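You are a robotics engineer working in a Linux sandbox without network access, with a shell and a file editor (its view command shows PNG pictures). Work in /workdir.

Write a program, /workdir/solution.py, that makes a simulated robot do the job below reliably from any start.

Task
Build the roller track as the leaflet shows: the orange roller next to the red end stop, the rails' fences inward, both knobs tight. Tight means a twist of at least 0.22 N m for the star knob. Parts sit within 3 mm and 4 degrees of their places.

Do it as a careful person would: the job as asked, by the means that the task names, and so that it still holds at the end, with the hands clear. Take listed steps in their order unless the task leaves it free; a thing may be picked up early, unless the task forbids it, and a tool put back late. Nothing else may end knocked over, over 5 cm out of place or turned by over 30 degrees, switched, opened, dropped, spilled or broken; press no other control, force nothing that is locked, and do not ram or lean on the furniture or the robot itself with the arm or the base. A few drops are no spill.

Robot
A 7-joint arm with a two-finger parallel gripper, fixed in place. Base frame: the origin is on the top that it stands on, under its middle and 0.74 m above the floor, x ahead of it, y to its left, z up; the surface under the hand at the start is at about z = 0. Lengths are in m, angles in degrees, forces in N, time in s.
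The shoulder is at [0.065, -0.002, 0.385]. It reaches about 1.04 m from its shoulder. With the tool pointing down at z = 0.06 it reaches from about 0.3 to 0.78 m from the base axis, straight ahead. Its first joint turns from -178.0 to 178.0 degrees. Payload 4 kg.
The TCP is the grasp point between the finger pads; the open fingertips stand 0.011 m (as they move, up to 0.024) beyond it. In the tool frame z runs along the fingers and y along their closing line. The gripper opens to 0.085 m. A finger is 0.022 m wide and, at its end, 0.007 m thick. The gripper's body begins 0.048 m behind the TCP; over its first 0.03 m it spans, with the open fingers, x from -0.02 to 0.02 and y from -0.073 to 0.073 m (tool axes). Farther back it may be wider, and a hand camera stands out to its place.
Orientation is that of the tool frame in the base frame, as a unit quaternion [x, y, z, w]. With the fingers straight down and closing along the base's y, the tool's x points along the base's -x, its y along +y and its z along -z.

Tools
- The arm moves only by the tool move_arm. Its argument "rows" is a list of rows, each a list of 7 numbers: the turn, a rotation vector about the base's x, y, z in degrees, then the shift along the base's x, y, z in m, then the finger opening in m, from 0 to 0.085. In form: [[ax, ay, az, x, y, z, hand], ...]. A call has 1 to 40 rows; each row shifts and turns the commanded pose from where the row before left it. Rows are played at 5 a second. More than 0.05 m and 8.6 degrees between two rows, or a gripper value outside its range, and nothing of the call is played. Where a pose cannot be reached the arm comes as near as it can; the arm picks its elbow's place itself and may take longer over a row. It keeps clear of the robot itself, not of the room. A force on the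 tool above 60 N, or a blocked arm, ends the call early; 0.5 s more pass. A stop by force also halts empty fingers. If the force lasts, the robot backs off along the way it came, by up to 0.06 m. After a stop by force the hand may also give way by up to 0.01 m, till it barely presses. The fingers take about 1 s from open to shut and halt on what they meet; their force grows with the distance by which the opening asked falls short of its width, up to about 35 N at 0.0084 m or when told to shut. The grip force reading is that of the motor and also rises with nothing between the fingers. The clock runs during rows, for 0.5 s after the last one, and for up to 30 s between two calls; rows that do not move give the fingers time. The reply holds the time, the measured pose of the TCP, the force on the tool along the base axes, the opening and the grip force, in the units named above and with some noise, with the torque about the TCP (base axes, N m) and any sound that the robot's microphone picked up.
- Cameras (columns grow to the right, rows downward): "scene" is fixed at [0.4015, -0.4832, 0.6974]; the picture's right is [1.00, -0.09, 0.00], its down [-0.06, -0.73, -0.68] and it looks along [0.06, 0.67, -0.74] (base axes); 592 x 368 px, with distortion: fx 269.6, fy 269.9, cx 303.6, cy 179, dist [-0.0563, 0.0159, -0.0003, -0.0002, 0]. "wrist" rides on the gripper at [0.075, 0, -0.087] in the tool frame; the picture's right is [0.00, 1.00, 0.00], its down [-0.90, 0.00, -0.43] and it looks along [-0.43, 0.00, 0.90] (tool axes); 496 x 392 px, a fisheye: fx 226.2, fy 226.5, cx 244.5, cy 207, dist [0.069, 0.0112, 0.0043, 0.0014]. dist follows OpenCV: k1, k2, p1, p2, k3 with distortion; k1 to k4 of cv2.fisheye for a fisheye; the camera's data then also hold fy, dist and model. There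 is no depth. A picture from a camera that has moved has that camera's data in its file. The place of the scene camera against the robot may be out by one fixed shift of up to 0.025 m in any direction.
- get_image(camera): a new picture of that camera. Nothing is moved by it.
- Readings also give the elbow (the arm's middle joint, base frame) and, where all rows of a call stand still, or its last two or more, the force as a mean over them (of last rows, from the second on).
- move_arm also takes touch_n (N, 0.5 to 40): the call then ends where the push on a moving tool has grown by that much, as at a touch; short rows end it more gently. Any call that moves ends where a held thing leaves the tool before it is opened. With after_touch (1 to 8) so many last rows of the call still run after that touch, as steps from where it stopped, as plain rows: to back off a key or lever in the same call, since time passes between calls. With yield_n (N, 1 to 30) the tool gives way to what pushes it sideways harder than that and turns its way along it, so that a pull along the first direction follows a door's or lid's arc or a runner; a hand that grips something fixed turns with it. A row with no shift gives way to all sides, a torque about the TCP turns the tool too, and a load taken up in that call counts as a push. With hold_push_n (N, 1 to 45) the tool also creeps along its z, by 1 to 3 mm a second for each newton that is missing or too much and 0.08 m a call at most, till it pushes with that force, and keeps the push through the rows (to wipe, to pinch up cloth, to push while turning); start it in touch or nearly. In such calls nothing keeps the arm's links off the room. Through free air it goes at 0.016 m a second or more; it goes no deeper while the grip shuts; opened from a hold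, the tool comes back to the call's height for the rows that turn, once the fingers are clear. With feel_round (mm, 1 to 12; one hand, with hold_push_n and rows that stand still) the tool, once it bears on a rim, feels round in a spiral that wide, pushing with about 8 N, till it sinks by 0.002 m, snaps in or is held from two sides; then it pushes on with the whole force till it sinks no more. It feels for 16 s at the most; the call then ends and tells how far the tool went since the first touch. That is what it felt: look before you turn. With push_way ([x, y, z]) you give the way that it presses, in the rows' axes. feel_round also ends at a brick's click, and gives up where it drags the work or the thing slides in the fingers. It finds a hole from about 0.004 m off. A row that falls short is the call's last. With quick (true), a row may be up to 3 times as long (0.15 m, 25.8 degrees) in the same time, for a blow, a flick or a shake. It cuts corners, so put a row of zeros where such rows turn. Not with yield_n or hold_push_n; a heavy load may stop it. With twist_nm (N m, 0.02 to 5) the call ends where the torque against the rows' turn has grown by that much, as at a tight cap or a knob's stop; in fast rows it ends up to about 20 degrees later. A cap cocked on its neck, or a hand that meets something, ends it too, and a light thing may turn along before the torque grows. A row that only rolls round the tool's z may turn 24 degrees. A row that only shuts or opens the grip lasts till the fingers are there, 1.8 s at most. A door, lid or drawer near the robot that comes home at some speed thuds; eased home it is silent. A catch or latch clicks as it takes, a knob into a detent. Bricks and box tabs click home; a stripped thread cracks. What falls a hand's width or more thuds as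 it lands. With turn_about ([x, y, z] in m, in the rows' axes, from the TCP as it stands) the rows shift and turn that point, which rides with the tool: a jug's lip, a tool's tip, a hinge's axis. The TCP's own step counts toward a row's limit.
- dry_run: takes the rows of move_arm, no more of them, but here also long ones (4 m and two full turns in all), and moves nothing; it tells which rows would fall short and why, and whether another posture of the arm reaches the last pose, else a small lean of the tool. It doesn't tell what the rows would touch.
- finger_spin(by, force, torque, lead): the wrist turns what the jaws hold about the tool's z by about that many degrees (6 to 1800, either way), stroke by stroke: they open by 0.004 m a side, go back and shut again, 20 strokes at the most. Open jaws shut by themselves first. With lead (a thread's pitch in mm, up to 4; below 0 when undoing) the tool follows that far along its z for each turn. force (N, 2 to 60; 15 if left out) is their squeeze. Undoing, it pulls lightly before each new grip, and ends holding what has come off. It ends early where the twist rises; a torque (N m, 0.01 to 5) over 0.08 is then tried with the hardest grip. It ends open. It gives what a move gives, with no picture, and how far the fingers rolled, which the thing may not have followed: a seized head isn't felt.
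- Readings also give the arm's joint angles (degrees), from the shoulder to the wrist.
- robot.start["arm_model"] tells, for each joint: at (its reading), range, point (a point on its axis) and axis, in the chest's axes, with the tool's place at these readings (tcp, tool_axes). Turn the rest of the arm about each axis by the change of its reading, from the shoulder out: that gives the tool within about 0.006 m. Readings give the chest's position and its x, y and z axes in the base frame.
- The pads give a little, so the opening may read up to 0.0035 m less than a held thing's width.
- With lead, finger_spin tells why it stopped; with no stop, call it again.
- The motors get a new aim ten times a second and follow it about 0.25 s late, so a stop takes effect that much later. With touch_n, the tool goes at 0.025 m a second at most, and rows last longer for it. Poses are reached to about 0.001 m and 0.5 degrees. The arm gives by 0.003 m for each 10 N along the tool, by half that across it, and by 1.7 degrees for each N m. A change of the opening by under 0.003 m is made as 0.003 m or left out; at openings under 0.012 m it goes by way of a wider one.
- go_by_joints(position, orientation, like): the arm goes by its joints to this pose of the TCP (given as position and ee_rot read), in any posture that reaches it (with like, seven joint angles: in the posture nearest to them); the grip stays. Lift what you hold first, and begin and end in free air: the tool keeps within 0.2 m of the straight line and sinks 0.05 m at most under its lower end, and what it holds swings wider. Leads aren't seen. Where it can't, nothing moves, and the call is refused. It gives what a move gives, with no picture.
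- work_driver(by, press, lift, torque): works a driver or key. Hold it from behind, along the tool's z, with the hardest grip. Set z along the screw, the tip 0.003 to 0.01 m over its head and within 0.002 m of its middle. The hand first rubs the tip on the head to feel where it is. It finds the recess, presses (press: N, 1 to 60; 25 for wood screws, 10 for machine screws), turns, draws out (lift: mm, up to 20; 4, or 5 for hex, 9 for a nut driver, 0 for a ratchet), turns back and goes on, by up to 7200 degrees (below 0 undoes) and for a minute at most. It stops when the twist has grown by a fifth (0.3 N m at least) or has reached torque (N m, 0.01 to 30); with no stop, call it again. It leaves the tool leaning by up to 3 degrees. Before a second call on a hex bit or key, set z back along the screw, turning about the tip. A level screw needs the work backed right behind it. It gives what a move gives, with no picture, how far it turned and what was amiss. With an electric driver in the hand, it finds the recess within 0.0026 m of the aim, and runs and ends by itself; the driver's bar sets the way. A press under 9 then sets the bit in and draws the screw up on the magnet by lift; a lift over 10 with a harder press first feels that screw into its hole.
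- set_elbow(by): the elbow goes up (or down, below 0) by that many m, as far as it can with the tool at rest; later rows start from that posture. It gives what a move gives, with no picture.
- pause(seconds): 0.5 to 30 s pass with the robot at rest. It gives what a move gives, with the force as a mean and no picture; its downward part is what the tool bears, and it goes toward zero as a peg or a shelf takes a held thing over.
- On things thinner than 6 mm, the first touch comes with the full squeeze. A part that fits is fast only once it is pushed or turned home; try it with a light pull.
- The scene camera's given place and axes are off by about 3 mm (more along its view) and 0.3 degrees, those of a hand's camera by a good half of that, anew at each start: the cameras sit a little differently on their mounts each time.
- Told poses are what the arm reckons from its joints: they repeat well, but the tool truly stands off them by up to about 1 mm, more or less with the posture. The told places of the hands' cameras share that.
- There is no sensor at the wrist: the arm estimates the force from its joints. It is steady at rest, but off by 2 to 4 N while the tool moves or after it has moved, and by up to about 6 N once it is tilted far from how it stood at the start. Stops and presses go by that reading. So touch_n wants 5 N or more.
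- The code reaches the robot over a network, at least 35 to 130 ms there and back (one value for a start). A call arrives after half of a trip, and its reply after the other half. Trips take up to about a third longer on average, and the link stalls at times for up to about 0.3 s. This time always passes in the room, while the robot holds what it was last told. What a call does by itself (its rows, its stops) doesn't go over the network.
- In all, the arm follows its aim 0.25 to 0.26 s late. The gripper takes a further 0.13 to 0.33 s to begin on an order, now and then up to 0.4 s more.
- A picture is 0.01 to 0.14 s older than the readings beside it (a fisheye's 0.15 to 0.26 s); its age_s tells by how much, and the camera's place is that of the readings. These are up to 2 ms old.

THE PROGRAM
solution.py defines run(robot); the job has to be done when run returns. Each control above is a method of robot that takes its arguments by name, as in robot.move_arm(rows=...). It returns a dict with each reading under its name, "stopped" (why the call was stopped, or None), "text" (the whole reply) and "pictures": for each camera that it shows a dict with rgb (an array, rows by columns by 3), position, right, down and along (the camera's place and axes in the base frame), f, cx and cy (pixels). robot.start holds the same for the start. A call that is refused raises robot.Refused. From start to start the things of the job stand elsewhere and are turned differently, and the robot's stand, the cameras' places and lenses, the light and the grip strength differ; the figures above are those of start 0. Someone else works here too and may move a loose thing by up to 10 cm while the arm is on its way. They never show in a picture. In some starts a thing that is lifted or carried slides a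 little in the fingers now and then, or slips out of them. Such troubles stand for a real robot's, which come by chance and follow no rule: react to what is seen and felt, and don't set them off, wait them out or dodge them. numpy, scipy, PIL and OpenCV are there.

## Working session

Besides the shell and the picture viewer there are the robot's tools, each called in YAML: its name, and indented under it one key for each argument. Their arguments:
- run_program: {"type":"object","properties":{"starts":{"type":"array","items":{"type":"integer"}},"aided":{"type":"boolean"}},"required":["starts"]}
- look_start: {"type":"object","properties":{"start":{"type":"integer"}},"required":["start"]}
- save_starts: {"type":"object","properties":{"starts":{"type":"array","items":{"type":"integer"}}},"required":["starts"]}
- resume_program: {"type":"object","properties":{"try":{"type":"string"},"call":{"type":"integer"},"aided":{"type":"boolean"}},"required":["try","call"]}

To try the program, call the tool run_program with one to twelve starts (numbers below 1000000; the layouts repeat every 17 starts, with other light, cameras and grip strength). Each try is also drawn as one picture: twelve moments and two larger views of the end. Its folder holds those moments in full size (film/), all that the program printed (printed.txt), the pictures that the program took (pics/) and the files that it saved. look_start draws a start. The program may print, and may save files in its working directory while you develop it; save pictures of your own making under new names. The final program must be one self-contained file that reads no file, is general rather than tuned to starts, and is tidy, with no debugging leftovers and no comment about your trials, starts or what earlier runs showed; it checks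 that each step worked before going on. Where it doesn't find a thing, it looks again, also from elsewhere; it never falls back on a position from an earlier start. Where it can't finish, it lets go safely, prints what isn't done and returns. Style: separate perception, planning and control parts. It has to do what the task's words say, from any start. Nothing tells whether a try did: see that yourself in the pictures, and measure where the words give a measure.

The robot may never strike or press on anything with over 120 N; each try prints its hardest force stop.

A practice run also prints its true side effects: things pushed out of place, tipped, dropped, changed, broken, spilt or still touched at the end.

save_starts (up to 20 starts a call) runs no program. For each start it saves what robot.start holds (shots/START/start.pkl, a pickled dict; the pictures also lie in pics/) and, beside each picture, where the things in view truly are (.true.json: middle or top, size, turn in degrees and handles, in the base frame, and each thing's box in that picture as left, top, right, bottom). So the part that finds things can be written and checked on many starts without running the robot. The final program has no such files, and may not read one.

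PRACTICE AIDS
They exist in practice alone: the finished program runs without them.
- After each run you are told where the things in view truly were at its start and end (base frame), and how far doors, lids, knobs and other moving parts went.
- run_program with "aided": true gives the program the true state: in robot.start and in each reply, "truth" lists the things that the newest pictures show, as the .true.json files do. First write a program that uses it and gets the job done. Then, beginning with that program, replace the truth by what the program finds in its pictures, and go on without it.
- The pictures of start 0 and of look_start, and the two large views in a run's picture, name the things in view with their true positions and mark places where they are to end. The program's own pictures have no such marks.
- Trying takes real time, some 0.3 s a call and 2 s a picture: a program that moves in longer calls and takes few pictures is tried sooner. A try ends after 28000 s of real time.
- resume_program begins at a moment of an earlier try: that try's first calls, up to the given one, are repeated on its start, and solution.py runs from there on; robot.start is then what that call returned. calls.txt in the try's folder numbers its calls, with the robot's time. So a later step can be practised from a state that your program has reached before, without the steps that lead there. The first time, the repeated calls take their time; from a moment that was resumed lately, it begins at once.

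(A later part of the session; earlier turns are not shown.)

```bash
cd /workdir && sed -n 1,435p src/1_models.py
```

```text
"""Builds the roller track: rollers into the frame, rails onto their pins, knobs screwed tight.

Parts of this file: models, perception, planning, control, and the job that ties them together.
Lengths are in m and angles in degrees; a pose is a 4 x 4 matrix.
"""
import copy
import itertools
from collections import Counter, namedtuple
from contextlib import suppress
from functools import lru_cache

import cv2
import numpy as np
from scipy import ndimage
from scipy.spatial.transform import Rotation

# ======================================================================================
# Models: poses, solids, and the shapes of the parts and of the hand
# ======================================================================================

UP = np.array([0.0, 0.0, 1.0])


def pose(x=0.0, y=0.0, z=0.0, yaw=0.0, pitch=0.0, roll=0.0):
    """A pose that is turned by yaw about z, then by roll about its x, then by pitch about its y."""
    result = np.eye(4)
    result[:3, :3] = Rotation.from_euler("ZXY", [yaw, roll, pitch], degrees=True).as_matrix()
    result[:3, 3] = x, y, z
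    return result


def inverse(place):
    result = np.eye(4)
    result[:3, :3] = place[:3, :3].T
    result[:3, 3] = -place[:3, :3].T @ place[:3, 3]
    return result


def transform(place, points):
    return np.asarray(points) @ place[:3, :3].T + place[:3, 3]


def shifted(place, shift):
    result = place.copy()
    result[:3, 3] += shift
    return result


def turned(place, centre, angle, axis=UP):
    """The pose after a turn about the axis through centre."""
    return nudged(np.eye(4), np.r_[centre, angle * axis]) @ shifted(place, -centre)


def nudged(place, step):
    """The pose after a shift and a turn (a rotation vector), both in its own axes."""
    change = np.eye(4)
    change[:3, :3] = Rotation.from_rotvec(step[3:], degrees=True).as_matrix()
    change[:3, 3] = step[:3]
    return place @ change


def offset(start, end):
    """The step for which nudged(start, step) is end."""
    change = inverse(start) @ end
    return np.r_[change[:3, 3], Rotation.from_matrix(change[:3, :3]).as_rotvec(degrees=True)]


def heading(place):
    return np.degrees(np.arctan2(place[1, 0], place[0, 0]))


def tilt(place):
    return np.degrees(np.arccos(np.clip(place[2, 2], -1, 1)))


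def levelled(place):
    return pose(*place[:3, 3], heading(place))


def wrap(angle, period=360.0):
    return (angle + period / 2) % period - period / 2


def unit(vectors):
    return vectors / (np.linalg.norm(vectors, axis=-1, keepdims=True) + 1e-12)


def spread(half, spacing):
    """The middles of the even steps, none longer than spacing, from -half to half."""
    count = max(1, int(np.ceil(2 * half / spacing - 0.05)))
    return (2 * np.arange(count) + 1 - count) * half / count


def beyond(excesses):
    """The distance from a solid (below 0: inside), given how far points are past its faces in each direction."""
    return np.sqrt(sum(np.maximum(excess, 0) ** 2 for excess in excesses)) + np.minimum(np.max(excesses, axis=0), 0)


class Box:
    """A block. traced tells which of its edges perception follows: "all", "top" or None."""

    def __init__(self, x, y, z, material, side=None, traced=None, place=None):
        low, high = np.sort([x, y, z], axis=1).T
        self.half = (high - low) / 2
        self.place = (np.eye(4) if place is None else place) @ pose(*(low + high) / 2)
        self.material, self.side, self.traced = material, side or material, traced

    def hit(self, eye, rays):
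        """How far each ray goes till it enters (inf: it misses), and whether it enters by the top."""
        rays = np.where(np.abs(rays) < 1e-9, 1e-9, rays)
        near = (-np.sign(rays) * self.half - eye) / rays
        far = (np.sign(rays) * self.half - eye) / rays
        enter = near.max(axis=1)
        depth = np.where((enter <= far.min(axis=1)) & (enter > 0), enter, np.inf)
        return depth, (near[:, 2] == enter) & (rays[:, 2] < 0)

    def distance(self, points):
        return beyond([np.abs(points[:, axis]) - self.half[axis] for axis in range(3)])

    def edges(self, eye, spacing):
        """Points on the traced edges, and the edges' directions there."""
        points, directions = [], []
        for axis, first, second in itertools.product(range(3), (-1, 1), (-1, 1)):
            corner = np.insert([first, second], axis, 0) * self.half
            if self.traced == "all" or corner[2] > 0:
                direction = np.eye(3)[axis]
                points.append(corner + np.outer(spread(self.half[axis], spacing), direction))
                directions.append(np.tile(direction, (len(points[-1]), 1)))
        return np.vstack(points), np.vstack(directions)

    def shell(self, spacing):
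        """Points all over the surface."""
        grid = np.meshgrid(*[np.linspace(-h, h, int(np.ceil(2 * h / spacing)) + 1) for h in self.half])
        points = np.stack(grid, axis=-1).reshape(-1, 3)
        return points[(np.abs(points) > self.half - 1e-9).any(axis=1)]


class Rod:
    """A cylinder along the z of its place."""

    def __init__(self, radius, z, material, traced=None, place=None):
        self.radius, self.half = radius, abs(z[1] - z[0]) / 2
        self.place = (np.eye(4) if place is None else place) @ pose(z=(z[0] + z[1]) / 2)
        self.material, self.side, self.traced = material, material, traced

    def rim(self, angles):
        return self.radius * np.stack([np.cos(angles), np.sin(angles), 0 * angles], axis=-1)

    def crossing(self, eye, rays):
        """Where each ray enters and leaves the cylinder, and whether it enters by an end."""
        along = np.where(np.abs(rays[:, 2]) < 1e-9, 1e-9, rays[:, 2])
        near, far = (-np.sign(along) * self.half - eye[2]) / along, (np.sign(along) * self.half - eye[2]) / along
        square = (rays[:, :2] ** 2).sum(axis=1) + 1e-12
        middle = -(rays[:, :2] @ eye[:2]) / square
        chord = middle ** 2 - (eye[:2] @ eye[:2] - self.radius ** 2) / square
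        root = np.sqrt(np.maximum(chord, 0))
        enter, leave = np.maximum(near, middle - root), np.minimum(far, middle + root)
        return np.where((chord > 0) & (enter <= leave) & (enter > 0), enter, np.inf), leave, near == enter

    def hit(self, eye, rays):
        enter, _, by_end = self.crossing(eye, rays)
        return enter, by_end

    def distance(self, points):
        return beyond([np.hypot(points[:, 0], points[:, 1]) - self.radius, np.abs(points[:, 2]) - self.half])

    def grazed(self, eye):
        """The angles round the rim at which sight lines graze the mantle."""
        away = np.hypot(eye[0], eye[1])
        if away <= self.radius:
            return np.zeros(0)
        return np.arctan2(eye[1], eye[0]) + np.array([-1, 1]) * np.arccos(self.radius / away)

    def edges(self, eye, spacing):
        count = max(12, int(4 * np.pi * self.radius / spacing))
        angles = np.linspace(0, 2 * np.pi, count, endpoint=False)
        rim, tangent = self.rim(angles), unit(self.rim(angles + 1e-3) - self.rim(angles - 1e-3))
        points, directions = [rim + self.half * UP], [tangent]
        if self.traced == "all":
            lines = (self.rim(self.grazed(eye))[:, None] + np.outer(spread(self.half, spacing), UP)).reshape(-1, 3)
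            points += [rim - self.half * UP, lines]
            directions += [tangent, np.tile(UP, (len(lines), 1))]
        return np.vstack(points), np.vstack(directions)

    def shell(self, spacing):
        angles = np.linspace(0, 2 * np.pi, max(12, int(2 * np.pi * self.radius / spacing)), endpoint=False)
        levels = np.linspace(-self.half, self.half, int(np.ceil(2 * self.half / spacing)) + 1)
        return (self.rim(angles)[:, None] + np.outer(levels, UP)).reshape(-1, 3)


class Hole(Rod):
    """A hole through a plate: it shows where a sight line passes both of its ends."""

    def hit(self, eye, rays):
        enter, leave, by_end = self.crossing(eye, rays)
        return np.where(by_end & (np.abs(eye[2] + leave * rays[:, 2]) > self.half - 1e-6), enter, np.inf), by_end

    def edges(self, eye, spacing):
        points, directions = super().edges(eye, spacing)
        to_near_end = (np.sign(eye[2]) * self.half - points[:, 2]) / (eye[2] - points[:, 2])
        return points + (eye - points) * to_near_end[:, None], directions


class Star(Rod):
    """The knob's head: a prism with six lobes, one of them along x."""

    def reach(self, angles):
        return self.radius - KNOB_NOTCH * (0.5 - 0.5 * np.cos(6 * angles)) ** 0.75

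    def rim(self, angles):
        return self.reach(angles)[..., None] * np.stack([np.cos(angles), np.sin(angles), 0 * angles], axis=-1)

    def hit(self, eye, rays):
        enter, leave, by_end = self.crossing(eye, rays)
        near = np.isfinite(enter)
        depths = enter[near, None] + (leave - enter)[near, None] * np.linspace(0, 1, 16)
        x, y = (eye[i] + depths * rays[near, i, None] for i in (0, 1))
        enter[near] = np.where(np.hypot(x, y) <= self.reach(np.arctan2(y, x)), depths, np.inf).min(axis=1)
        return enter, by_end

    def grazed(self, eye):
        angles = np.radians(np.arange(360.0))
        rim = self.rim(angles)
        facing = np.cross(self.rim(angles + 1e-3) - rim, eye - rim)[:, 2] > 0
        return angles[facing != np.roll(facing, 1)]


class Body:
    """A rigid thing: its kind, its solids and its pose in the base frame."""

    def __init__(self, kind, solids, spacing=0.004):
        self.kind, self.solids, self.spacing, self.pose = kind, solids, spacing, np.eye(4)
        points = self.shell(0.1)
        self.bounds = Box(*zip(points.min(axis=0) - 0.002, points.max(axis=0) + 0.002), None)

    def at(self, place):
        moved = copy.copy(self)
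        moved.pose = place
        return moved

    @property
    def position(self):
        return self.pose[:3, 3]

    @property
    def middle(self):
        return transform(self.pose, self.bounds.place[:3, 3])

    def distance(self, points):
        """How far each point is from the body (below 0: inside); farther points get a lower bound."""
        local = transform(inverse(self.pose), points)
        result = self.bounds.distance(local - self.bounds.place[:3, 3])
        near = result < 0.035
        if near.any():
            local = local[near]
            result[near] = np.min([solid.distance(transform(inverse(solid.place), local)) for solid in self.solids], axis=0)
        return result

    def edges(self, eye):
        """Points on the traced edges as seen from eye, and the edges' directions, in the body's frame."""
        points, directions = [], []
        for solid in self.solids:
            if solid.traced:
                on_edge, along = solid.edges(transform(inverse(self.pose @ solid.place), eye), self.spacing)
                points.append(transform(solid.place, on_edge))
                directions.append(along @ solid.place[:3, :3].T)
        return np.vstack(points), np.vstack(directions)

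    def shell(self, spacing):
        """Points all over the surface, in the body's frame."""
        return np.vstack([transform(solid.place, solid.shell(spacing)) for solid in self.solids])


# The frame's origin is on the bench under its middle; its x points to the red end stop.
BEAM_TOP = 0.046
SLOTS = (-0.120, -0.064, -0.008, 0.048, 0.104)
AXLE_HEIGHT = 0.038
STUD_LINE = 0.102
STUD_TOP = 0.0625
PIN_SPAN = 0.110

# A roller's origin is its middle, and its x is its axis.
ROLLER_RADIUS = 0.015
RACK_TOP = 0.004

# A rail's origin is on its underside at the middle hole; its x runs along it, and its fence is on the -y side.
RAIL_PLATE = 0.003
FENCE_LINE = -0.021
FENCE_TOP = 0.025

# A knob's origin is in the middle of its underside.
KNOB_TOP = 0.038
KNOB_NOTCH = 0.004
KNOB_WIDTH, KNOB_SPAN = 0.0325, 0.0374  # across its flats, and across its lobes
THREAD_PITCH = 0.00125
THREAD_LENGTH = 0.0075


def make_frame():
    solids = [Box((0.147, 0.150), (-0.0787, 0.0787), (0.016, 0.0782), "red", traced="all"),
              Box((0.137, 0.150), (-0.079, 0.079), (0.016, 0.020), "red"),
              Box((0.110, 0.140), (-0.094, 0.094), (0, 0.016), "bright", "wood", "top"),
              Box((-0.140, -0.110), (-0.094, 0.094), (0, 0.016), "bright", "wood")]
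    borders = [-0.1485] + [slot + sign * 0.0064 for slot in SLOTS for sign in (-1, 1)] + [0.1485]
    for sign in (-1, 1):
        strip = (sign * 0.080, sign * 0.094)
        solids += [Box((-0.150, 0.150), (sign * 0.094, sign * 0.1178), (0, BEAM_TOP), "bright", "wood", "top"),
                   Box((borders[0], borders[-1]), strip, (0.018, 0.034), "black"),
                   Rod(0.004, (BEAM_TOP, STUD_TOP), "steel", place=pose(y=sign * STUD_LINE))]
        solids += [Box(borders[i:i + 2], strip, (0.034, BEAM_TOP), "dark", "black", "top") for i in range(0, 12, 2)]
        solids += [Rod(0.0025, (BEAM_TOP, 0.053), "steel", place=pose(x, sign * STUD_LINE)) for x in (-PIN_SPAN, PIN_SPAN)]
    return Body("frame", solids, 0.005)


def make_track(parts):
    """The frame with parts that are posed in its axes.

    A rail hides a beam and its slots, so its own edges and those of the stud, the pins and the rollers are followed instead.
    """
    covered = [np.sign(part.position[1]) for part in parts if part.kind == "rail"]
    solids = []
    for body in [FRAME] + parts:
        for solid in map(copy.copy, body.solids):
            solid.place = body.pose @ solid.place
            if body is FRAME and np.sign(solid.place[1, 3]) in covered:
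                solid.traced = "all" if solid.material == "steel" else None
            elif body is not FRAME and (not covered or body.kind == "knob" or solid.material == "steel"):
                solid.traced = None
            solids.append(solid)
    return Body("frame", solids, FRAME.spacing)


def make_roller(material):
    along = pose(pitch=90)
    solids = [Rod(ROLLER_RADIUS, (-0.075, 0.075), material, "all", along)]
    for sign in (-1, 1):
        solids += [Rod(0.0146, (sign * 0.075, sign * 0.0779), "dark", "all", along),
                   Rod(0.004, (sign * 0.0779, sign * 0.091), "steel", "all", along)]
    return Body(material + " roller", solids)


def make_rack():
    """The piece of the dark rack under and beside one roller, with its chocks, in that roller's frame."""
    solids = [Box((-0.057, 0.057), (-0.07, 0.07), (-ROLLER_RADIUS - RACK_TOP, -ROLLER_RADIUS), "unknown")]
    solids += [Box((x * 0.044, x * 0.057), (y * 0.012, y * 0.02), (-ROLLER_RADIUS, -0.006), "unknown") for x in (-1, 1) for y in (-1, 1)]
    return Body("rack", solids)


def make_rail():
    solids = [Box((-0.14, 0.14), (-0.0225, 0.015), (0, RAIL_PLATE), "yellow", traced="all"),
              Box((-0.14, 0.14), (-0.0225, -0.0196), (0, FENCE_TOP), "yellow", traced="all")]
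    solids += [Hole(radius, (-1e-5, RAIL_PLATE + 1e-5), "hole", "all", pose(x))
               for x, radius in ((-PIN_SPAN, 0.003), (0, 0.0045), (PIN_SPAN, 0.003))]
    return Body("rail", solids)


def make_knob():
    return Body("knob", [Star(KNOB_SPAN / 2, (0.0258, KNOB_TOP), "dark", "all"),
                         Rod(0.0088, (0.002, 0.0258), "dark", "all"),
                         Rod(0.012, (0, 0.002), "steel"),
                         Rod(0.004, (-1e-5, 0), "black", "all")], 0.003)


def make_leaflet():
    """Its origin is under the middle of the board's lower edge, and the board leans back toward x."""
    board = Box((0, 0.004), (-0.21, 0.21), (0, 0.297), "bright", traced="all", place=pose(z=0.007, pitch=30))
    return Body("leaflet", [board, Box((0.02, 0.19), (-0.2, 0.2), (0, 0.005), "wood")], 0.01)


def make_stand():
    """The robot's own stand and lowest links."""
    return Body("stand", [Box((-0.09, 0.12), (-0.13, 0.215), (0.067, 0.1), "dark"),
                          Rod(0.1, (0, 0.067), "dark"),
                          Rod(0.05, (0.1, 0.44), "bright", place=pose(0.06)),
                          Rod(0.03, (0.1, 1.0), "dark", place=pose(-0.06, 0.17))])


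WIDE_OPEN = 0.085


def fingertip(opening):
    """How far the fingertips stand beyond the TCP; they swing on links 0.0575 long."""
    return np.sqrt(0.0575 ** 2 - (opening / 2 - 0.0057) ** 2) - 0.033


def link(start, end, half_width, half_thickness):
    """A bar of the hand between two points given as (y, z) in the tool frame."""
    dy, dz = np.subtract(end, start)
    return Box((-half_width, half_width), (-half_thickness, half_thickness),
               (-0.7 * half_thickness, np.hypot(dy, dz) + 0.7 * half_thickness), "unknown",
               place=pose(0, *start, roll=np.degrees(np.arctan2(-dy, dz))))


@lru_cache(maxsize=64)
def make_hand(opening):
    """The gripper with its cameras and the wrist, in the tool frame."""
    pad, tip = opening / 2, fingertip(opening)
    solids = [Box((-0.02, 0.02), (-0.038, 0.038), (-0.078, -0.052), "unknown"),
              Rod(0.038, (-0.15, -0.075), "unknown"),
              Rod(0.045, (-0.33, -0.15), "unknown"),
              Box((-0.015, 0.015), (-0.015, 0.015), (-0.032, -0.001), "unknown", place=pose(0.075, 0, -0.087, pitch=-25.5)),
              Box((0.03, 0.085), (-0.047, 0.047), (-0.19, -0.13), "unknown"),
              Box((-0.058, -0.035), (-0.022, 0.022), (-0.135, -0.085), "unknown")]
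    for sign in (-1, 1):
        knuckle, elbow = (sign * (pad + 0.0075), tip - 0.0445), (sign * (pad + 0.0255), tip - 0.051)
        solids += [Box((-0.011, 0.011), (sign * pad, sign * (pad + 0.007)), (tip - 0.0375, tip), "unknown"),
                   link((sign * (pad + 0.007), tip - 0.019), (sign * (pad + 0.013), tip - 0.044), 0.008, 0.005),
                   link(knuckle, elbow, 0.008, 0.0065),
                   link(knuckle, (sign * 0.0132, -0.0775), 0.0195, 0.006),
                   link(elbow, (sign * (0.055 + 0.17 * pad), -0.065 - 0.5 * pad), 0.0135, 0.006)]
    return Body("hand", solids)


class Pad(Box):
    """A finger's pad. Only its edges at the tip and its inner rear edge stand out against the bench."""

    def edges(self, eye, spacing):
        points, directions = super().edges(eye, spacing)
        inner = points[:, 1] * self.place[1, 3] < 0
        rear = inner & (points[:, 0] < 0) & (directions[:, 2] > 0)
        square = (np.abs(points[:, 0]) < self.half[0] - 0.003) | (points[:, 2] < self.half[2] - 0.003) | (directions[:, 1] > 0)
        keep = ((points[:, 2] == self.half[2]) | rear) & square
        return points[keep], directions[keep]


def make_fingers(opening):
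    """The two finger pads alone, for finding where the hand camera truly sits."""
    pad, tip = opening / 2, fingertip(opening) - 0.0007
    return Body("fingers", [Pad((-0.0101, 0.0093), (sign * pad, sign * (pad + 0.007)), (tip - 0.0375, tip), "dark", traced="all")
                            for sign in (-1, 1)], 0.001)


FRAME, RAIL, KNOB, LEAFLET, STAND = make_frame(), make_rail(), make_knob(), make_leaflet(), make_stand()
STEEL_ROLLER, ORANGE_ROLLER, RACK = make_roller("steel"), make_roller("orange"), make_rack()
```

```bash
cd /workdir && sed -n 1,529p src/2_perception.py
```

```text
# ======================================================================================
# Perception: pictures, fitting a model's edges to them, and searching the bench
# ======================================================================================

WOOD = np.array([0.86, 0.78, 0.66])

# Three cues, each a mix of red, green and blue: lightness, warmth and redness. Bare wood has neither of the last two.
LIGHT, WARM, RED = range(3)
CUE_MIX = np.array([[0.3, 0.5, 0.2], [0.5, 0.5, -1.24], [1.0, -1.1, 0.0]])

# The materials by rank, each with its rough colour and the cue that tells it from those further down.
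MATERIALS = {
    "unknown": ((0.15, 0.15, 0.15), LIGHT),
    "yellow": ((0.85, 0.72, 0.24), WARM),
    "red": ((0.62, 0.17, 0.15), RED),
    "orange": ((0.88, 0.52, 0.22), WARM),
    "black": ((0.17, 0.17, 0.17), LIGHT),
    "dark": ((0.32, 0.32, 0.32), LIGHT),
    "steel": ((0.58, 0.57, 0.56), LIGHT),
    "hole": ((0.45, 0.40, 0.34), LIGHT),
    "bright": ((0.85, 0.85, 0.85), WARM),
    "wood": (WOOD, LIGHT),
}
RANK = {name: rank for rank, name in enumerate(MATERIALS)}
MATERIAL_CUE = np.array([cue for _, cue in MATERIALS.values()])
MATERIAL_LEVELS = np.array([colour for colour, _ in MATERIALS.values()]) @ CUE_MIX.T

Fit = namedtuple("Fit", "body support seen")
Mount = namedtuple("Mount", "told error")  # the camera's told pose in the tool frame, and how far off that it truly is


def cast(bodies, eye, rays):
    """The depth and the material that each ray meets first; wood where it meets no body."""
    depth, material = np.full(len(rays), np.inf), np.full(len(rays), RANK["wood"])
    for body in bodies:
        to_middle = body.middle - eye
        near = np.flatnonzero(to_middle @ to_middle - (rays @ to_middle) ** 2 < body.bounds.half @ body.bounds.half)
        for solid in body.solids if len(near) else ():
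            place = body.pose @ solid.place
            enter, by_top = solid.hit(transform(inverse(place), eye), rays[near] @ place[:3, :3])
            nearer = enter < depth[near]
            depth[near[nearer]] = enter[nearer]
            material[near[nearer]] = np.where(by_top[nearer], RANK[solid.material], RANK[solid.side])
    return depth, material


def camera_pose(picture):
    """The camera's pose as it is told: x to the picture's right, y down it, z along the view."""
    result = pose(*picture["position"])
    result[:3, :3] = Rotation.from_matrix([picture["right"], picture["down"], picture["along"]]).as_matrix().T
    return result


class View:
    """A picture of the hand's fisheye camera, with its colours balanced on the bench's wood."""

    FIELD = 1.12  # radians from the axis, up to which the picture is used

    def __init__(self, picture, opening, mount):
        told = camera_pose(picture)
        self.tool, self.opening = told @ inverse(mount.told), opening
        self.eye, self.axes = told[:3, 3] + self.tool[:3, :3] @ mount.error, told[:3, :3].T
        self.focal = np.array([picture["f"], picture.get("fy", picture["f"])])
        self.centre = np.array([picture["cx"], picture["cy"]])
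        self.lens = np.r_[np.asarray(picture["dist"])[3::-1], 1.0]
        self.size = np.array(picture["rgb"].shape[1::-1])
        self.hand = make_hand(round(opening, 3)).at(self.tool)
        self.colours = self.balance(picture["rgb"].astype(float)).astype(np.float32)
        self.cues = (self.colours @ CUE_MIX.T).astype(np.float32)

    @staticmethod
    def balance(rgb):
        pixels = rgb[::3, ::3].reshape(-1, 3)
        saturation = 1 - pixels[:, 2] / (pixels[:, 0] + 1)
        woody = pixels[(saturation > 0.1) & (saturation < 0.42) & (pixels[:, 1] > 90) & (pixels[:, 0] >= pixels[:, 1])]
        return rgb * (WOOD / np.median(woody, axis=0) if len(woody) > 200 else 1 / 255)

    def project(self, points):
        """The pixels of points in the base frame, and whether each is inside the picture."""
        local = (points - self.eye) @ self.axes.T
        angle = np.arctan2(np.hypot(local[..., 0], local[..., 1]), local[..., 2])
        pixels = self.centre + self.focal * unit(local[..., :2]) * (angle * np.polyval(self.lens, angle ** 2))[..., None]
        return pixels, (angle < self.FIELD) & ((pixels > 3) & (pixels < self.size - 4)).all(axis=-1)

    def rays(self, pixels):
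        flat = (pixels - self.centre) / self.focal
        angle = bent = np.linalg.norm(flat, axis=-1, keepdims=True)
        for _ in range(12):
            angle = bent / np.polyval(self.lens, angle ** 2)
        return np.concatenate([unit(flat) * np.sin(angle), np.cos(angle)], axis=-1) @ self.axes

    def sample(self, image, pixels):
        x, y = pixels[..., 0].astype(np.float32), pixels[..., 1].astype(np.float32)
        return cv2.remap(image, x, y, cv2.INTER_LINEAR, borderMode=cv2.BORDER_REPLICATE)


class Probes:
    """Short lines across a body's visible edges in one view, and how much the picture steps along each."""

    STEP = 0.5

    def __init__(self, view, body, others, reach):
        local, directions = body.edges(view.eye)
        points, directions = transform(body.pose, local), directions @ body.pose[:3, :3].T
        pixels, inside = view.project(points)
        along = view.project(points + 1e-4 * directions)[0] - pixels
        across = unit(along[:, ::-1] * [1, -1])
        distance = np.linalg.norm(points - view.eye, axis=1)
        inside &= np.linalg.norm(along, axis=1) > 0.25e-4 * view.focal[0] / distance

        bodies = [body] + list(others) + ([] if body.kind == "fingers" else [view.hand])
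        flanks = [pixels + side * across for side in (0.9, -0.9, 3.5, -3.5)]
        depth, material = (found.reshape(4, -1) for found in cast(bodies, view.eye, view.rays(np.vstack(flanks))))
        cue = MATERIAL_CUE[material[:2].min(axis=0)]
        contrast = MATERIAL_LEVELS[material[0], cue] - MATERIAL_LEVELS[material[1], cue]
        exposed = cast(bodies, view.eye, unit(points - view.eye))[0] > distance - 0.0006
        keep = inside & exposed & (np.abs(contrast) > 0.1) & (material != RANK["unknown"]).all(axis=0)

        self.index, self.local, self.pixels, self.across = np.flatnonzero(keep), local[keep], pixels[keep], across[keep]
        self.shifts = np.arange(-reach, reach + 0.1, self.STEP)
        self.steps = self.read(view, cue[keep], contrast[keep])
        self.levers = np.stack([((view.project(transform(nudged(body.pose, step), self.local))[0] - self.pixels)
                                 * self.across).sum(axis=1) / step.sum()
                                for step in np.diag([1e-5] * 3 + [1e-3] * 3)], axis=1)

    def read(self, view, cue, contrast):
        """The step in each probe's cue over two pixels, as a share of the contrast that is expected there."""
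        if not len(cue):
            return np.zeros((0, len(self.shifts)))
        shifts = np.arange(self.shifts[0] - 1, self.shifts[-1] + 1.1, self.STEP)
        line = self.pixels[:, None] + shifts[:, None] * self.across[:, None]
        beside = 0.8 * self.across[:, None, ::-1] * [1, -1]
        levels = sum(view.sample(view.cues, line + side * beside) for side in (-1, 0, 1))[np.arange(len(cue)), :, cue] / 3
        return (levels[:, 4:] - levels[:, :-4]) / contrast[:, None]

    def peaks(self):
        """How far along each probe its edge lies, and whether there is one."""
        steps = self.steps
        crest = (steps[:, 1:-1] >= steps[:, :-2]) & (steps[:, 1:-1] > steps[:, 2:])
        merit = crest * steps[:, 1:-1] * (1 - 0.6 * (self.shifts[1:-1] / self.shifts[-1]) ** 2)
        best, rows = merit.argmax(axis=1) + 1, np.arange(len(steps))
        before, top, after = (steps[rows, best + i] for i in (-1, 0, 1))
        between = 0.5 * (before - after) / np.minimum(before - 2 * top + after, -1e-6)
        return self.shifts[best] + self.STEP * np.clip(between, -0.5, 0.5), crest[rows, best - 1] & (top > 0.18)


def coarse_step(probes, slack):
    """Tries steps on a grid over the three freest ways to move, and returns the one that lays most edges right."""
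    levers, steps = np.vstack([p.levers for p in probes]), np.vstack([p.steps for p in probes])
    some = slice(None, None, 1 + len(levers) // 300)
    levers, steps = levers[some], np.pad(np.clip(steps[some], 0, 0.5), ((0, 0), (1, 1)))
    steps = ndimage.maximum_filter1d(steps, 3, axis=1)
    reach = probes[0].shifts[-1]
    pixels_per_unit = np.percentile(np.abs(levers), 90, axis=0) + 1e-9
    spans = np.minimum(2.5 * slack * pixels_per_unit, reach)
    free = np.argsort(-spans)[:3]
    ranges = [np.linspace(-span, span, 2 * int(span / 1.2) + 1) / scale if way in free and span > 1.2 else [0.0]
              for way, (span, scale) in enumerate(zip(spans, pixels_per_unit))]
    trials = np.stack(np.meshgrid(*ranges), axis=-1).reshape(-1, 6)
    columns = np.clip(np.rint((trials @ levers.T + reach) / Probes.STEP) + 1, 0, steps.shape[1] - 1).astype(int)
    merit = steps[np.arange(len(levers)), columns].mean(axis=1) - 0.002 * ((trials / slack) ** 2).sum(axis=1)
    return trials[merit.argmax()]


def fit(body, views, others, slack, reach=10):
    """Moves the body, within about slack of its pose, till its edges lie on those in the views.

    slack holds three shifts and three turns in the body's axes; reach is how many pixels off it may be.
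    The result's support is the share of the edges in sight that were found, and seen is their number.
    """
    slack, guess = np.asarray(slack, float), body.pose
    support, seen = 0.0, 0
    for stage, stage_reach in enumerate((reach, 3.0, 2.0, 2.0)):
        probes = [Probes(view, body, others, stage_reach) for view in views]
        levers = np.vstack([p.levers for p in probes])
        seen = len(levers)
        if seen < 12:
            return Fit(body, 0.0, seen)
        if stage == 0:
            body = body.at(nudged(body.pose, coarse_step(probes, slack)))
            continue
        misses, found = (np.concatenate(column) for column in zip(*[p.peaks() for p in probes]))
        step, drift = np.zeros(6), offset(guess, body.pose)
        for _ in range(6):
            weights = found / (1 + ((misses - levers @ step) / (0.25 * stage_reach)) ** 2)
            normal = (levers.T * weights) @ levers + np.diag(slack ** -2.0)
            step = np.linalg.solve(normal, (levers.T * weights) @ misses - drift / slack ** 2)
        body = body.at(nudged(body.pose, step))
        support = np.mean(found & (np.abs(misses - levers @ step) < 0.8))
    return Fit(body, support, seen)


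def best_of(fits):
    return max(fits, key=lambda result: result.support)


def calibrate(shots):
    """Finds the hand camera's mount from (picture, told tool pose) pairs that show the open fingers."""
    mounts = [inverse(tool) @ camera_pose(picture) for picture, tool in shots]
    told = nudged(mounts[0], np.mean([offset(mounts[0], mount) for mount in mounts], axis=0))
    errors = []
    for picture, _ in shots:
        view = View(picture, WIDE_OPEN, Mount(told, np.zeros(3)))
        found = fit(make_fingers(WIDE_OPEN).at(view.tool), [view], [], [0.002] * 3 + [0.01] * 3, reach=12)
        if found.support > 0.75:
            errors.append(offset(found.body.pose, view.tool)[:3])
    return Mount(told, np.median(errors, axis=0) if errors else np.zeros(3))


def ramp(values, start, end):
    return np.clip((values - start) / (end - start), 0, 1)


def tones(view):
    """For each pixel, how well (0 to 255) it passes for each of the tones that the patterns are made of."""
    red, green, blue = np.moveaxis(cv2.GaussianBlur(view.colours, (0, 0), 0.6) + 0.02, -1, 0)
    light = view.cues[..., LIGHT]
    grey, greyish = ramp(red / blue, 1.19, 1.10), ramp(red / blue, 1.26, 1.16)
    chroma, hue = 1 - blue / red, (red - green) / np.maximum(red - blue, 0.01)  # a white sheen leaves the hue as it is
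    yellow = ramp(chroma, 0.24, 0.31) * ramp(hue, 0.37, 0.31)
    orange = ramp(chroma, 0.30, 0.38) * ramp(hue, 0.30, 0.37) * ramp(hue, 0.72, 0.64)
    crimson = ramp(chroma, 0.20, 0.30) * ramp(hue, 0.56, 0.66)
    plain = 1 - np.maximum.reduce([yellow, orange, crimson])
    dark = ramp(light, 0.58, 0.45) * plain
    bare, slate = (1 - grey) * plain * (1 - dark), grey * ramp(light, 0.70, 0.58)
    maps = {"dark": dark, "pale": 1 - dark, "metal": grey * ramp(light, 0.35, 0.55), "yellow": yellow, "orange": orange,
            "red": cv2.dilate(crimson, np.ones((3, 3))), "bare": bare, "covered": np.maximum(1 - bare, greyish),
            "dull": plain, "trim": np.maximum(dark, yellow), "slate": slate, "not slate": 1 - slate,
            "grey": grey,
            "paper": greyish * ramp(light, 0.55, 0.7), "ground": np.maximum(bare, ramp(light, 0.62, 0.42))}
    return {tone: np.rint(255 * share).astype(np.uint8) for tone, share in maps.items()}


def spots(xs, ys):
    return np.array(list(itertools.product(xs, ys)))


def ring(radius, count):
    angles = np.linspace(0, 2 * np.pi, count, endpoint=False)
    return radius * np.stack([np.cos(angles), np.sin(angles)], axis=1)


# How each thing looks from above: groups of points, each with its tone and its height. The search starts from every
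# place that has the first group's tone. Then come the turn after which the look repeats, and the least score.
Pattern = namedtuple("Pattern", "groups period least")


def roller_pattern(tone):
    return Pattern([(tone, 0.025, spots([-0.05, 0.0, 0.05], [0.0])),
                    ("bare", 0.02, spots([-0.092, 0.092], [-0.013, 0.013])),
                    (tone, 0.025, spots(spread(0.075, 0.015), [-0.005, 0.005])),
                    ("ground", 0.02, spots(spread(0.075, 0.025), [-0.021, 0.021]))], 180, 0.45)


PATTERNS = {
    "frame": Pattern([("red", 0.05, spots([0.148], spread(0.075, 0.03))),
                      ("trim", BEAM_TOP, spots(spread(0.14, 0.03), [-0.085, 0.085])),
                      ("pale", BEAM_TOP, spots(spread(0.14, 0.03), [-0.102, 0.102])),
                      ("pale", BEAM_TOP, spots([-0.162, 0.162], [-0.087, 0.087]))], 360, 0.25),
    "leaflet": Pattern([("covered", 0.007, spots([0.006], [-0.2, 0.0, 0.2])),
                        ("bare", 0.007, spots([-0.007], [-0.19, -0.1, 0.0, 0.1, 0.19])),
                        ("bare", 0.007, spots([0.002], [-0.226, 0.226])),
                        ("bare", 0.007, spots([0.02, 0.04, 0.06], [-0.25])),
                        ("bare", 0.007, spots([0.02, 0.04, 0.06], [0.25])),
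                        ("covered", 0.007, spots([0.006, 0.02], spread(0.2, 0.04))),
                        ("paper", 0.007, spots([0.01], spread(0.2, 0.04)))], 360, 0.15),
    "steel roller": roller_pattern("metal"),
    "orange roller": roller_pattern("orange"),
    "rail": Pattern([("yellow", 0.008, spots([-0.125, 0.0, 0.125], [0.0])),
                     ("yellow", 0.008, spots(spread(0.135, 0.03), [-0.012, 0.012])),
                     ("dull", 0.008, spots([-0.155, 0.155], [-0.01, 0.01]))], 180, 0.6),
    "knob": Pattern([("slate", KNOB_TOP, ring(0.006, 3)), ("not slate", KNOB_TOP, ring(0.026, 12)),
                     ("slate", KNOB_TOP, ring(0.012, 8)), ("not slate", KNOB_TOP, ring(0.034, 12))], 1, 0.35),
< truncated lines 276-280 >
...the nearest of some views."""

    CELL = 0.0025

    def __init__(self, views):
        self.views, self.levels = views, {}
        eyes = np.array([view.eye for view in views])
        margin = 1.2 * eyes[:, 2].max()
        self.corner = eyes[:, :2].min(axis=0) - margin
        self.shape = np.ceil((eyes[:, :2].max(axis=0) + margin - self.corner) / self.CELL).astype(int)
        self.tones = [tones(view) for view in views]
        self.hidden = [self.hidden_pixels(view) for view in views]

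    @staticmethod
    def hidden_pixels(view):
        width, height = view.size
        pixels = np.stack(np.meshgrid(np.arange(1.5, width, 4), np.arange(1.5, height, 4)), axis=-1)
        depth = cast([view.hand, STAND], view.eye, view.rays(pixels.reshape(-1, 2)))[0]
        coarse = cv2.dilate(np.isfinite(depth).reshape(pixels.shape[:2]).astype(np.uint8), np.ones((3, 3)))
        return cv2.resize(coarse, (int(width), int(height)), interpolation=cv2.INTER_NEAREST)

    def level(self, height):
        """For each cell at that height, the view that shows it best (-1: none) and its pixel there."""
        if height not in self.levels:
            source, nearest = np.full(self.shape, -1, np.int8), np.full(self.shape, np.inf)
            pixels = np.zeros((*self.shape, 2), np.float32)
            for index, view in enumerate(self.views):
                low, high = np.clip((view.eye[:2] + [[-1.5], [1.5]] * view.eye[2:] - self.corner) / self.CELL, 0, self.shape).astype(int)
                patch = tuple(map(slice, low, high))
                cells = np.moveaxis(np.mgrid[patch], 0, -1) * self.CELL + self.corner
                points = np.dstack([cells, np.full(high - low, height)])
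                found, inside = view.project(points)
                distance = np.linalg.norm(points - view.eye, axis=-1)
                better = inside & (view.sample(self.hidden[index], found) == 0) & (distance < nearest[patch])
                source[patch][better], pixels[patch][better], nearest[patch][better] = index, found[better], distance[better]
            self.levels[height] = source, pixels
        return self.levels[height]

    def layer(self, tone, height):
        """That tone's map at that height; nan where no view shows the place."""
        source, pixels = self.level(height)
        layer = np.full(self.shape, np.nan, np.float32)
        for index, view in enumerate(self.views):
            layer[source == index] = view.sample(self.tones[index][tone], pixels)[source == index] / 255
        layer[[0, -1]] = layer[:, [0, -1]] = np.nan
        return layer

    def in_the_open(self, cells, height, bodies):
        """Those of the cells that the bodies neither fill nor hide."""
        points = np.c_[cells * self.CELL + self.corner, np.full(len(cells), height)]
        source, free = self.level(height)[0][tuple(cells.T)], np.ones(len(cells), bool)
        for index, view in enumerate(self.views):
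            sight = points[source == index] - view.eye
            free[source == index] = cast(bodies, view.eye, unit(sight))[0] > np.linalg.norm(sight, axis=1) + 0.012
        return cells[free]

    def matches(self, pattern, count, others):
        """The poses on the bench at which the pattern fits best, the best first."""
        layers = [self.layer(tone, height) for tone, height, _ in pattern.groups]
        seeds = self.in_the_open(2 * np.argwhere(layers[0][::2, ::2] > 0.5), pattern.groups[0][1], others)
        anchor = pattern.groups[0][2].mean(axis=0)
        found = []
        for yaw in np.arange(0, pattern.period, 2.0):
            turn = pose(yaw=yaw)[:2, :2]
            cells, score = seeds, np.ones(len(seeds))
            for layer, (_, _, points) in zip(layers, pattern.groups):
                where = np.clip(cells[:, None] + np.rint((points - anchor) @ turn.T / self.CELL).astype(int), 0, self.shape - 1)
                score = score * np.nan_to_num(layer[where[..., 0], where[..., 1]], nan=0.7).mean(axis=1)
                cells, score = cells[score > pattern.least], score[score > pattern.least]
            found.append(np.c_[cells * self.CELL + self.corner - turn @ anchor, np.full(len(cells), yaw), score])
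        found, best = np.vstack(found), []
        while len(found) and len(best) < count:
            x, y, yaw, _ = found[found[:, 3].argmax()]
            best.append(pose(x, y, 0, yaw))
            found = found[np.hypot(found[:, 0] - x, found[:, 1] - y) > 0.025]
        return best


MODELS = {body.kind: body for body in (FRAME, LEAFLET, ORANGE_ROLLER, RAIL, KNOB, STEEL_ROLLER)}

# For each kind: the ways in which it may lie on a pose that its pattern gave; how unsure a rough pose of it is, how far
# it may have slid in the fingers, and how far it may have settled when let go; the least support that counts as seen
# in a search, and where the thing is known to be.
Looks = namedtuple("Looks", "lies rough slid settled least least_known")
ROLLER_LOOKS = Looks([pose(z=0.018)], [0.005, 0.005, 0.002, 0.01, 0.3, 3], [0.005, 0.0004, 0.003, 0.01, 3, 0.4],
                     [0.002, 0.002, 0.002, 0.01, 0.7, 1], 0.42, 0.42)
LOOKS = {
    "frame": Looks([pose()], [0.006, 0.006, 0.001, 0.1, 0.1, 2], None, [0.003, 0.003, 0.0007, 0.15, 0.15, 0.6], 0.5, 0.3),
    "leaflet": Looks([pose()], [0.005, 0.008, 0.001, 0.1, 0.1, 1.5], None, None, 0.45, None),
    "steel roller": ROLLER_LOOKS,
    "orange roller": ROLLER_LOOKS,
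    "rail": Looks([pose(yaw=yaw) @ pose(y=0.004) for yaw in (0, 180)], [0.006, 0.006, 0.0007, 0.1, 0.1, 2],
                  [0.005, 0.0004, 0.003, 0.5, 3, 0.4], [0.002, 0.002, 0.002, 0.5, 0.7, 1], 0.65, 0.65),
    "knob": Looks([pose(yaw=yaw) for yaw in (0, 20, 40)], [0.004, 0.004, 0.0007, 0.1, 0.1, 8],
                  [0.002, 0.0004, 0.002, 0.5, 2, 1], None, 0.7, 0.5),
}
HELD_SUPPORT = 0.5  # the same for a part in the fingers


def overlap(body, others):
    """Whether the body reaches into one of the others, or shares much of its surface with it."""
    points = transform(body.pose, body.shell(0.01))
    return any(gaps.min() < -0.004 or np.mean(gaps < 0.002) > 0.3 for gaps in (other.distance(points) for other in others))


def share_in_sight(view, body, others):
    points = transform(body.pose, body.shell(0.04))[::3]
    sight = points - view.eye
    free = cast([view.hand] + list(others), view.eye, unit(sight))[0] > np.linalg.norm(sight, axis=1)
    return np.mean(view.project(points)[1] & free)


def clearest(views, body, others, count=2):
    """Those few of the views that show the body best."""
    return sorted(views, key=lambda view: -share_in_sight(view, body, others) ** 2 / np.linalg.norm(body.position - view.eye))[:count]


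def refit(guesses, views, others, reach=10):
    """The best fit of a body that rests on something, from some rough guesses of its pose."""
    def settle(body):
        rack = [RACK.at(body.pose)] if "roller" in body.kind and body.position[2] < 0.025 else []
        return fit(body, views, list(others) + rack, LOOKS[body.kind].rough, reach)

    best = best_of(map(settle, guesses))
    return best_of([best, settle(best.body)]) if 0.25 < best.support < 0.85 else best


def fit_held(part, view, others):
    """Fits a part in the fingers. It is taken to have slid only where that lays clearly more of its edges right."""
    slack = np.array(LOOKS[part.kind].slid)
    firm = fit(part, [view], others, np.minimum(slack, [0.001, 0.0004, 0.0006, 0.4, 0.3, 0.4]), reach=4)
    slid = fit(part, [view], others, slack, reach=16)
    if max(firm.support, slid.support) < HELD_SUPPORT + 0.15:
        pivoted = [part.at(turned(part.pose, view.tool[:3, 3], angle, view.tool[:3, 1])) for angle in (-14, -7, 7, 14)]
        slid = best_of([slid] + [fit(guess, [view], others, slack, reach=16) for guess in pivoted])
    return slid if slid.support > firm.support + 0.06 else firm


def search(mosaic, model, count, others):
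    """Up to count things like the model that the mosaic's views show, apart from the other bodies."""
    kind, sure, doubtful = model.kind, [], []
    for place in mosaic.matches(PATTERNS[kind], count + 8, others):
        known, guesses = list(others) + sure, [model.at(place @ lie) for lie in LOOKS[kind].lies]
        if len(sure) < count and not overlap(guesses[0], known):
            best = refit(guesses, clearest(mosaic.views, guesses[0], known), known)
            if best.support > 0.85 and not overlap(best.body, known):
                sure.append(best.body)
            elif best.support > LOOKS[kind].least:
                doubtful.append(best)
    for result in sorted(doubtful, key=lambda result: -result.support):
        if len(sure) < count and not overlap(result.body, list(others) + sure):
            sure.append(result.body)
    return sure


def along(half_length, radius):
    """Points on a tube round the x axis."""
    return np.array([[x, y, z] for x in np.linspace(-half_length, half_length, 15) for y, z in ring(radius, 4)])


# For a part that has fallen and lies anyhow: its tone, and the materials against which that tells nothing; points that
# lie within its outline however it has tumbled about them; those tumbles, how far from one of them it may be, and the
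# least support that counts as seen.
Fallen = namedtuple("Fallen", "tone alike core tumbles slack least")
ROLLER_TUMBLES = [pose(x) for x in (-0.012, 0, 0.012)], [0.005, 0.005, 0.005, 0.01, 2, 2]
FALLEN = {
    "steel roller": Fallen("metal", ("steel", "bright"), along(0.075, 0.012), *ROLLER_TUMBLES, 0.42),
    "orange roller": Fallen("orange", (), along(0.075, 0.012), *ROLLER_TUMBLES, 0.5),
    "rail": Fallen("yellow", ("yellow",), along(0.14, 0.011),
                   [pose(yaw=yaw, roll=roll) @ pose(y=0.007, z=-0.008) for yaw in (0, 180) for roll in range(0, 360, 30)],
                   [0.005, 0.005, 0.005, 6, 1, 1], 0.68),
    "knob": Fallen("grey", ("dark", "black", "unknown"), Rotation.random(40, random_state=0).apply(0.015 * UP),
                   [pose(yaw=yaw, pitch=pitch) @ pose(z=-0.024, yaw=spin) for spin in (0, 30)
                    for pitch, step in ((0, 360), (45, 60), (88, 30), (135, 60), (180, 360)) for yaw in range(0, 360, step)],
                   [0.005, 0.005, 0.005, 6, 6, 6], 0.55),
}


class Evidence:
    """Where some views agree that there is something with a part's tone which the known bodies do not explain."""

    CELL = 0.005

    def __init__(self, views, kind, bodies):
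        self.views, self.fallen = views, FALLEN[kind]
        self.maps = [self.weigh(view, bodies) for view in views]

    def weigh(self, view, bodies):
        """For each pixel: how much it speaks for the part, how much against it, and how far it sees."""
        pixels = np.stack(np.meshgrid(*[np.arange(0.5, size, 2) for size in view.size]), axis=-1)
        rays, printed = view.rays(pixels.reshape(-1, 2)), [body for body in bodies if body.kind == "leaflet"]
        depth, material = cast(bodies + [view.hand], view.eye, rays)
        blind = np.isin(material, [RANK[name] for name in self.fallen.alike]) | np.isfinite(cast(printed, view.eye, rays)[0])
        pale = np.isin(material, [RANK["bright"], RANK["steel"]])
        blind, pale, nearness = (np.kron(ndimage.maximum_filter(each.reshape(pixels.shape[:2]), 3), np.ones((2, 2)))
                                 for each in (blind, pale, 1 / depth))
        shares = tones(view)
        shown = shares[self.fallen.tone] / 255 * np.where(pale * (self.fallen.tone == "grey"), shares["dark"] / 255, 1)
        return np.dstack([shown * (1 - blind), 1 - shown, 1 / np.maximum(nearness, 1 / 0.7)]).astype(np.float32)

    def votes(self, points):
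        tally = np.zeros(points.shape[:-1] + (2,))
        for view, weights in zip(self.views, self.maps):
            pixels, inside = view.project(points)
            found = view.sample(weights, pixels)
            tally += found[..., :2] * (inside & (np.linalg.norm(points - view.eye, axis=-1) < found[..., 2] + 0.01))[..., None]
        return tally[..., 0] / (tally[..., 0] + 2 * tally[..., 1] + 0.5)

    def home_in(self, point):
        """The pose about the point at which the part's core gets the most votes."""
        core, random = self.fallen.core, np.random.default_rng(0)
        trials = np.r_[point, 0, 0] + random.normal(size=(3000, 5)) * [core.max() / 2, core.max() / 2, 0.012, 180, 8]
        for scatter in np.geomspace(1, 0.15, 10):
            turns = Rotation.from_euler("ZY", trials[:, 3:], degrees=True).as_matrix()
            points = core @ turns.transpose(0, 2, 1) + trials[:, None, :3]
            best = trials[np.argsort(-(self.votes(points) * (points[..., 2] > -0.003)).mean(axis=1))[:20]]
            trials = np.vstack([best, np.repeat(best, 25, axis=0) + random.normal(size=(500, 5)) * scatter * [0.01, 0.01, 0.008, 4, 4]])
        return pose(*best[0])

    def suspects(self, count, hub, cleared):
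        """Points about which the part may lie, the likeliest first. It is likelier near the hub, and not at cleared points."""
        cells = np.moveaxis(np.mgrid[-0.2:0.8:self.CELL, -0.8:0.8:self.CELL], 0, -1)
        heights = np.arange(0.008, 0.1, 0.008)
        votes = np.array([self.votes(np.dstack([cells, np.full(cells.shape[:2], height)])) for height in heights])
        middle, inner, outer = (ndimage.uniform_filter(votes, (2, width, width)) for width in (5, 9, 15))
        merit = middle - (outer * 15 ** 2 - inner * 9 ** 2) / (15 ** 2 - 9 ** 2)
        merit *= np.maximum(1 - np.linalg.norm(cells - hub[:2], axis=-1), 0) * (np.linalg.norm(cells, axis=-1) < 0.8)
        merit *= STAND.distance(np.insert(cells, 2, 0.08, axis=-1).reshape(-1, 3)).reshape(merit.shape[1:]) > 0.02
        for _ in range(count):
            for point in cleared:
                merit[:, np.linalg.norm(cells - point[:2], axis=-1) < 0.03] = 0
            if merit.max() > 0.14:
                level, *cell = np.unravel_index(merit.argmax(), merit.shape)
                peak = np.r_[cells[tuple(cell)], heights[level]]
                place = self.home_in(peak)
                yield place[:3, 3]
                cleared = [peak, *transform(place, self.fallen.core)]


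def identify(model, point, views, others):
    """The part that views from all round show about that point, however it lies; None if they show none."""
    fallen, place = FALLEN[model.kind], Evidence(views, model.kind, others).home_in(point)
    guesses = [model.at(place @ tumble) for tumble in fallen.tumbles]
    for kept, reach in ((10, 8), (4, 6), (1, 4)):
        fits = sorted((fit(guess, views, others, fallen.slack, reach) for guess in guesses), key=lambda result: -result.support)
        guesses = [result.body for result in fits[:kept]]
    part = guesses[0]
    if fits[0].support < fallen.least or overlap(part, others):
        return None
    return part.at(levelled(part.pose)) if tilt(part.pose) < 8 and part.position[2] < 0.003 else part
```

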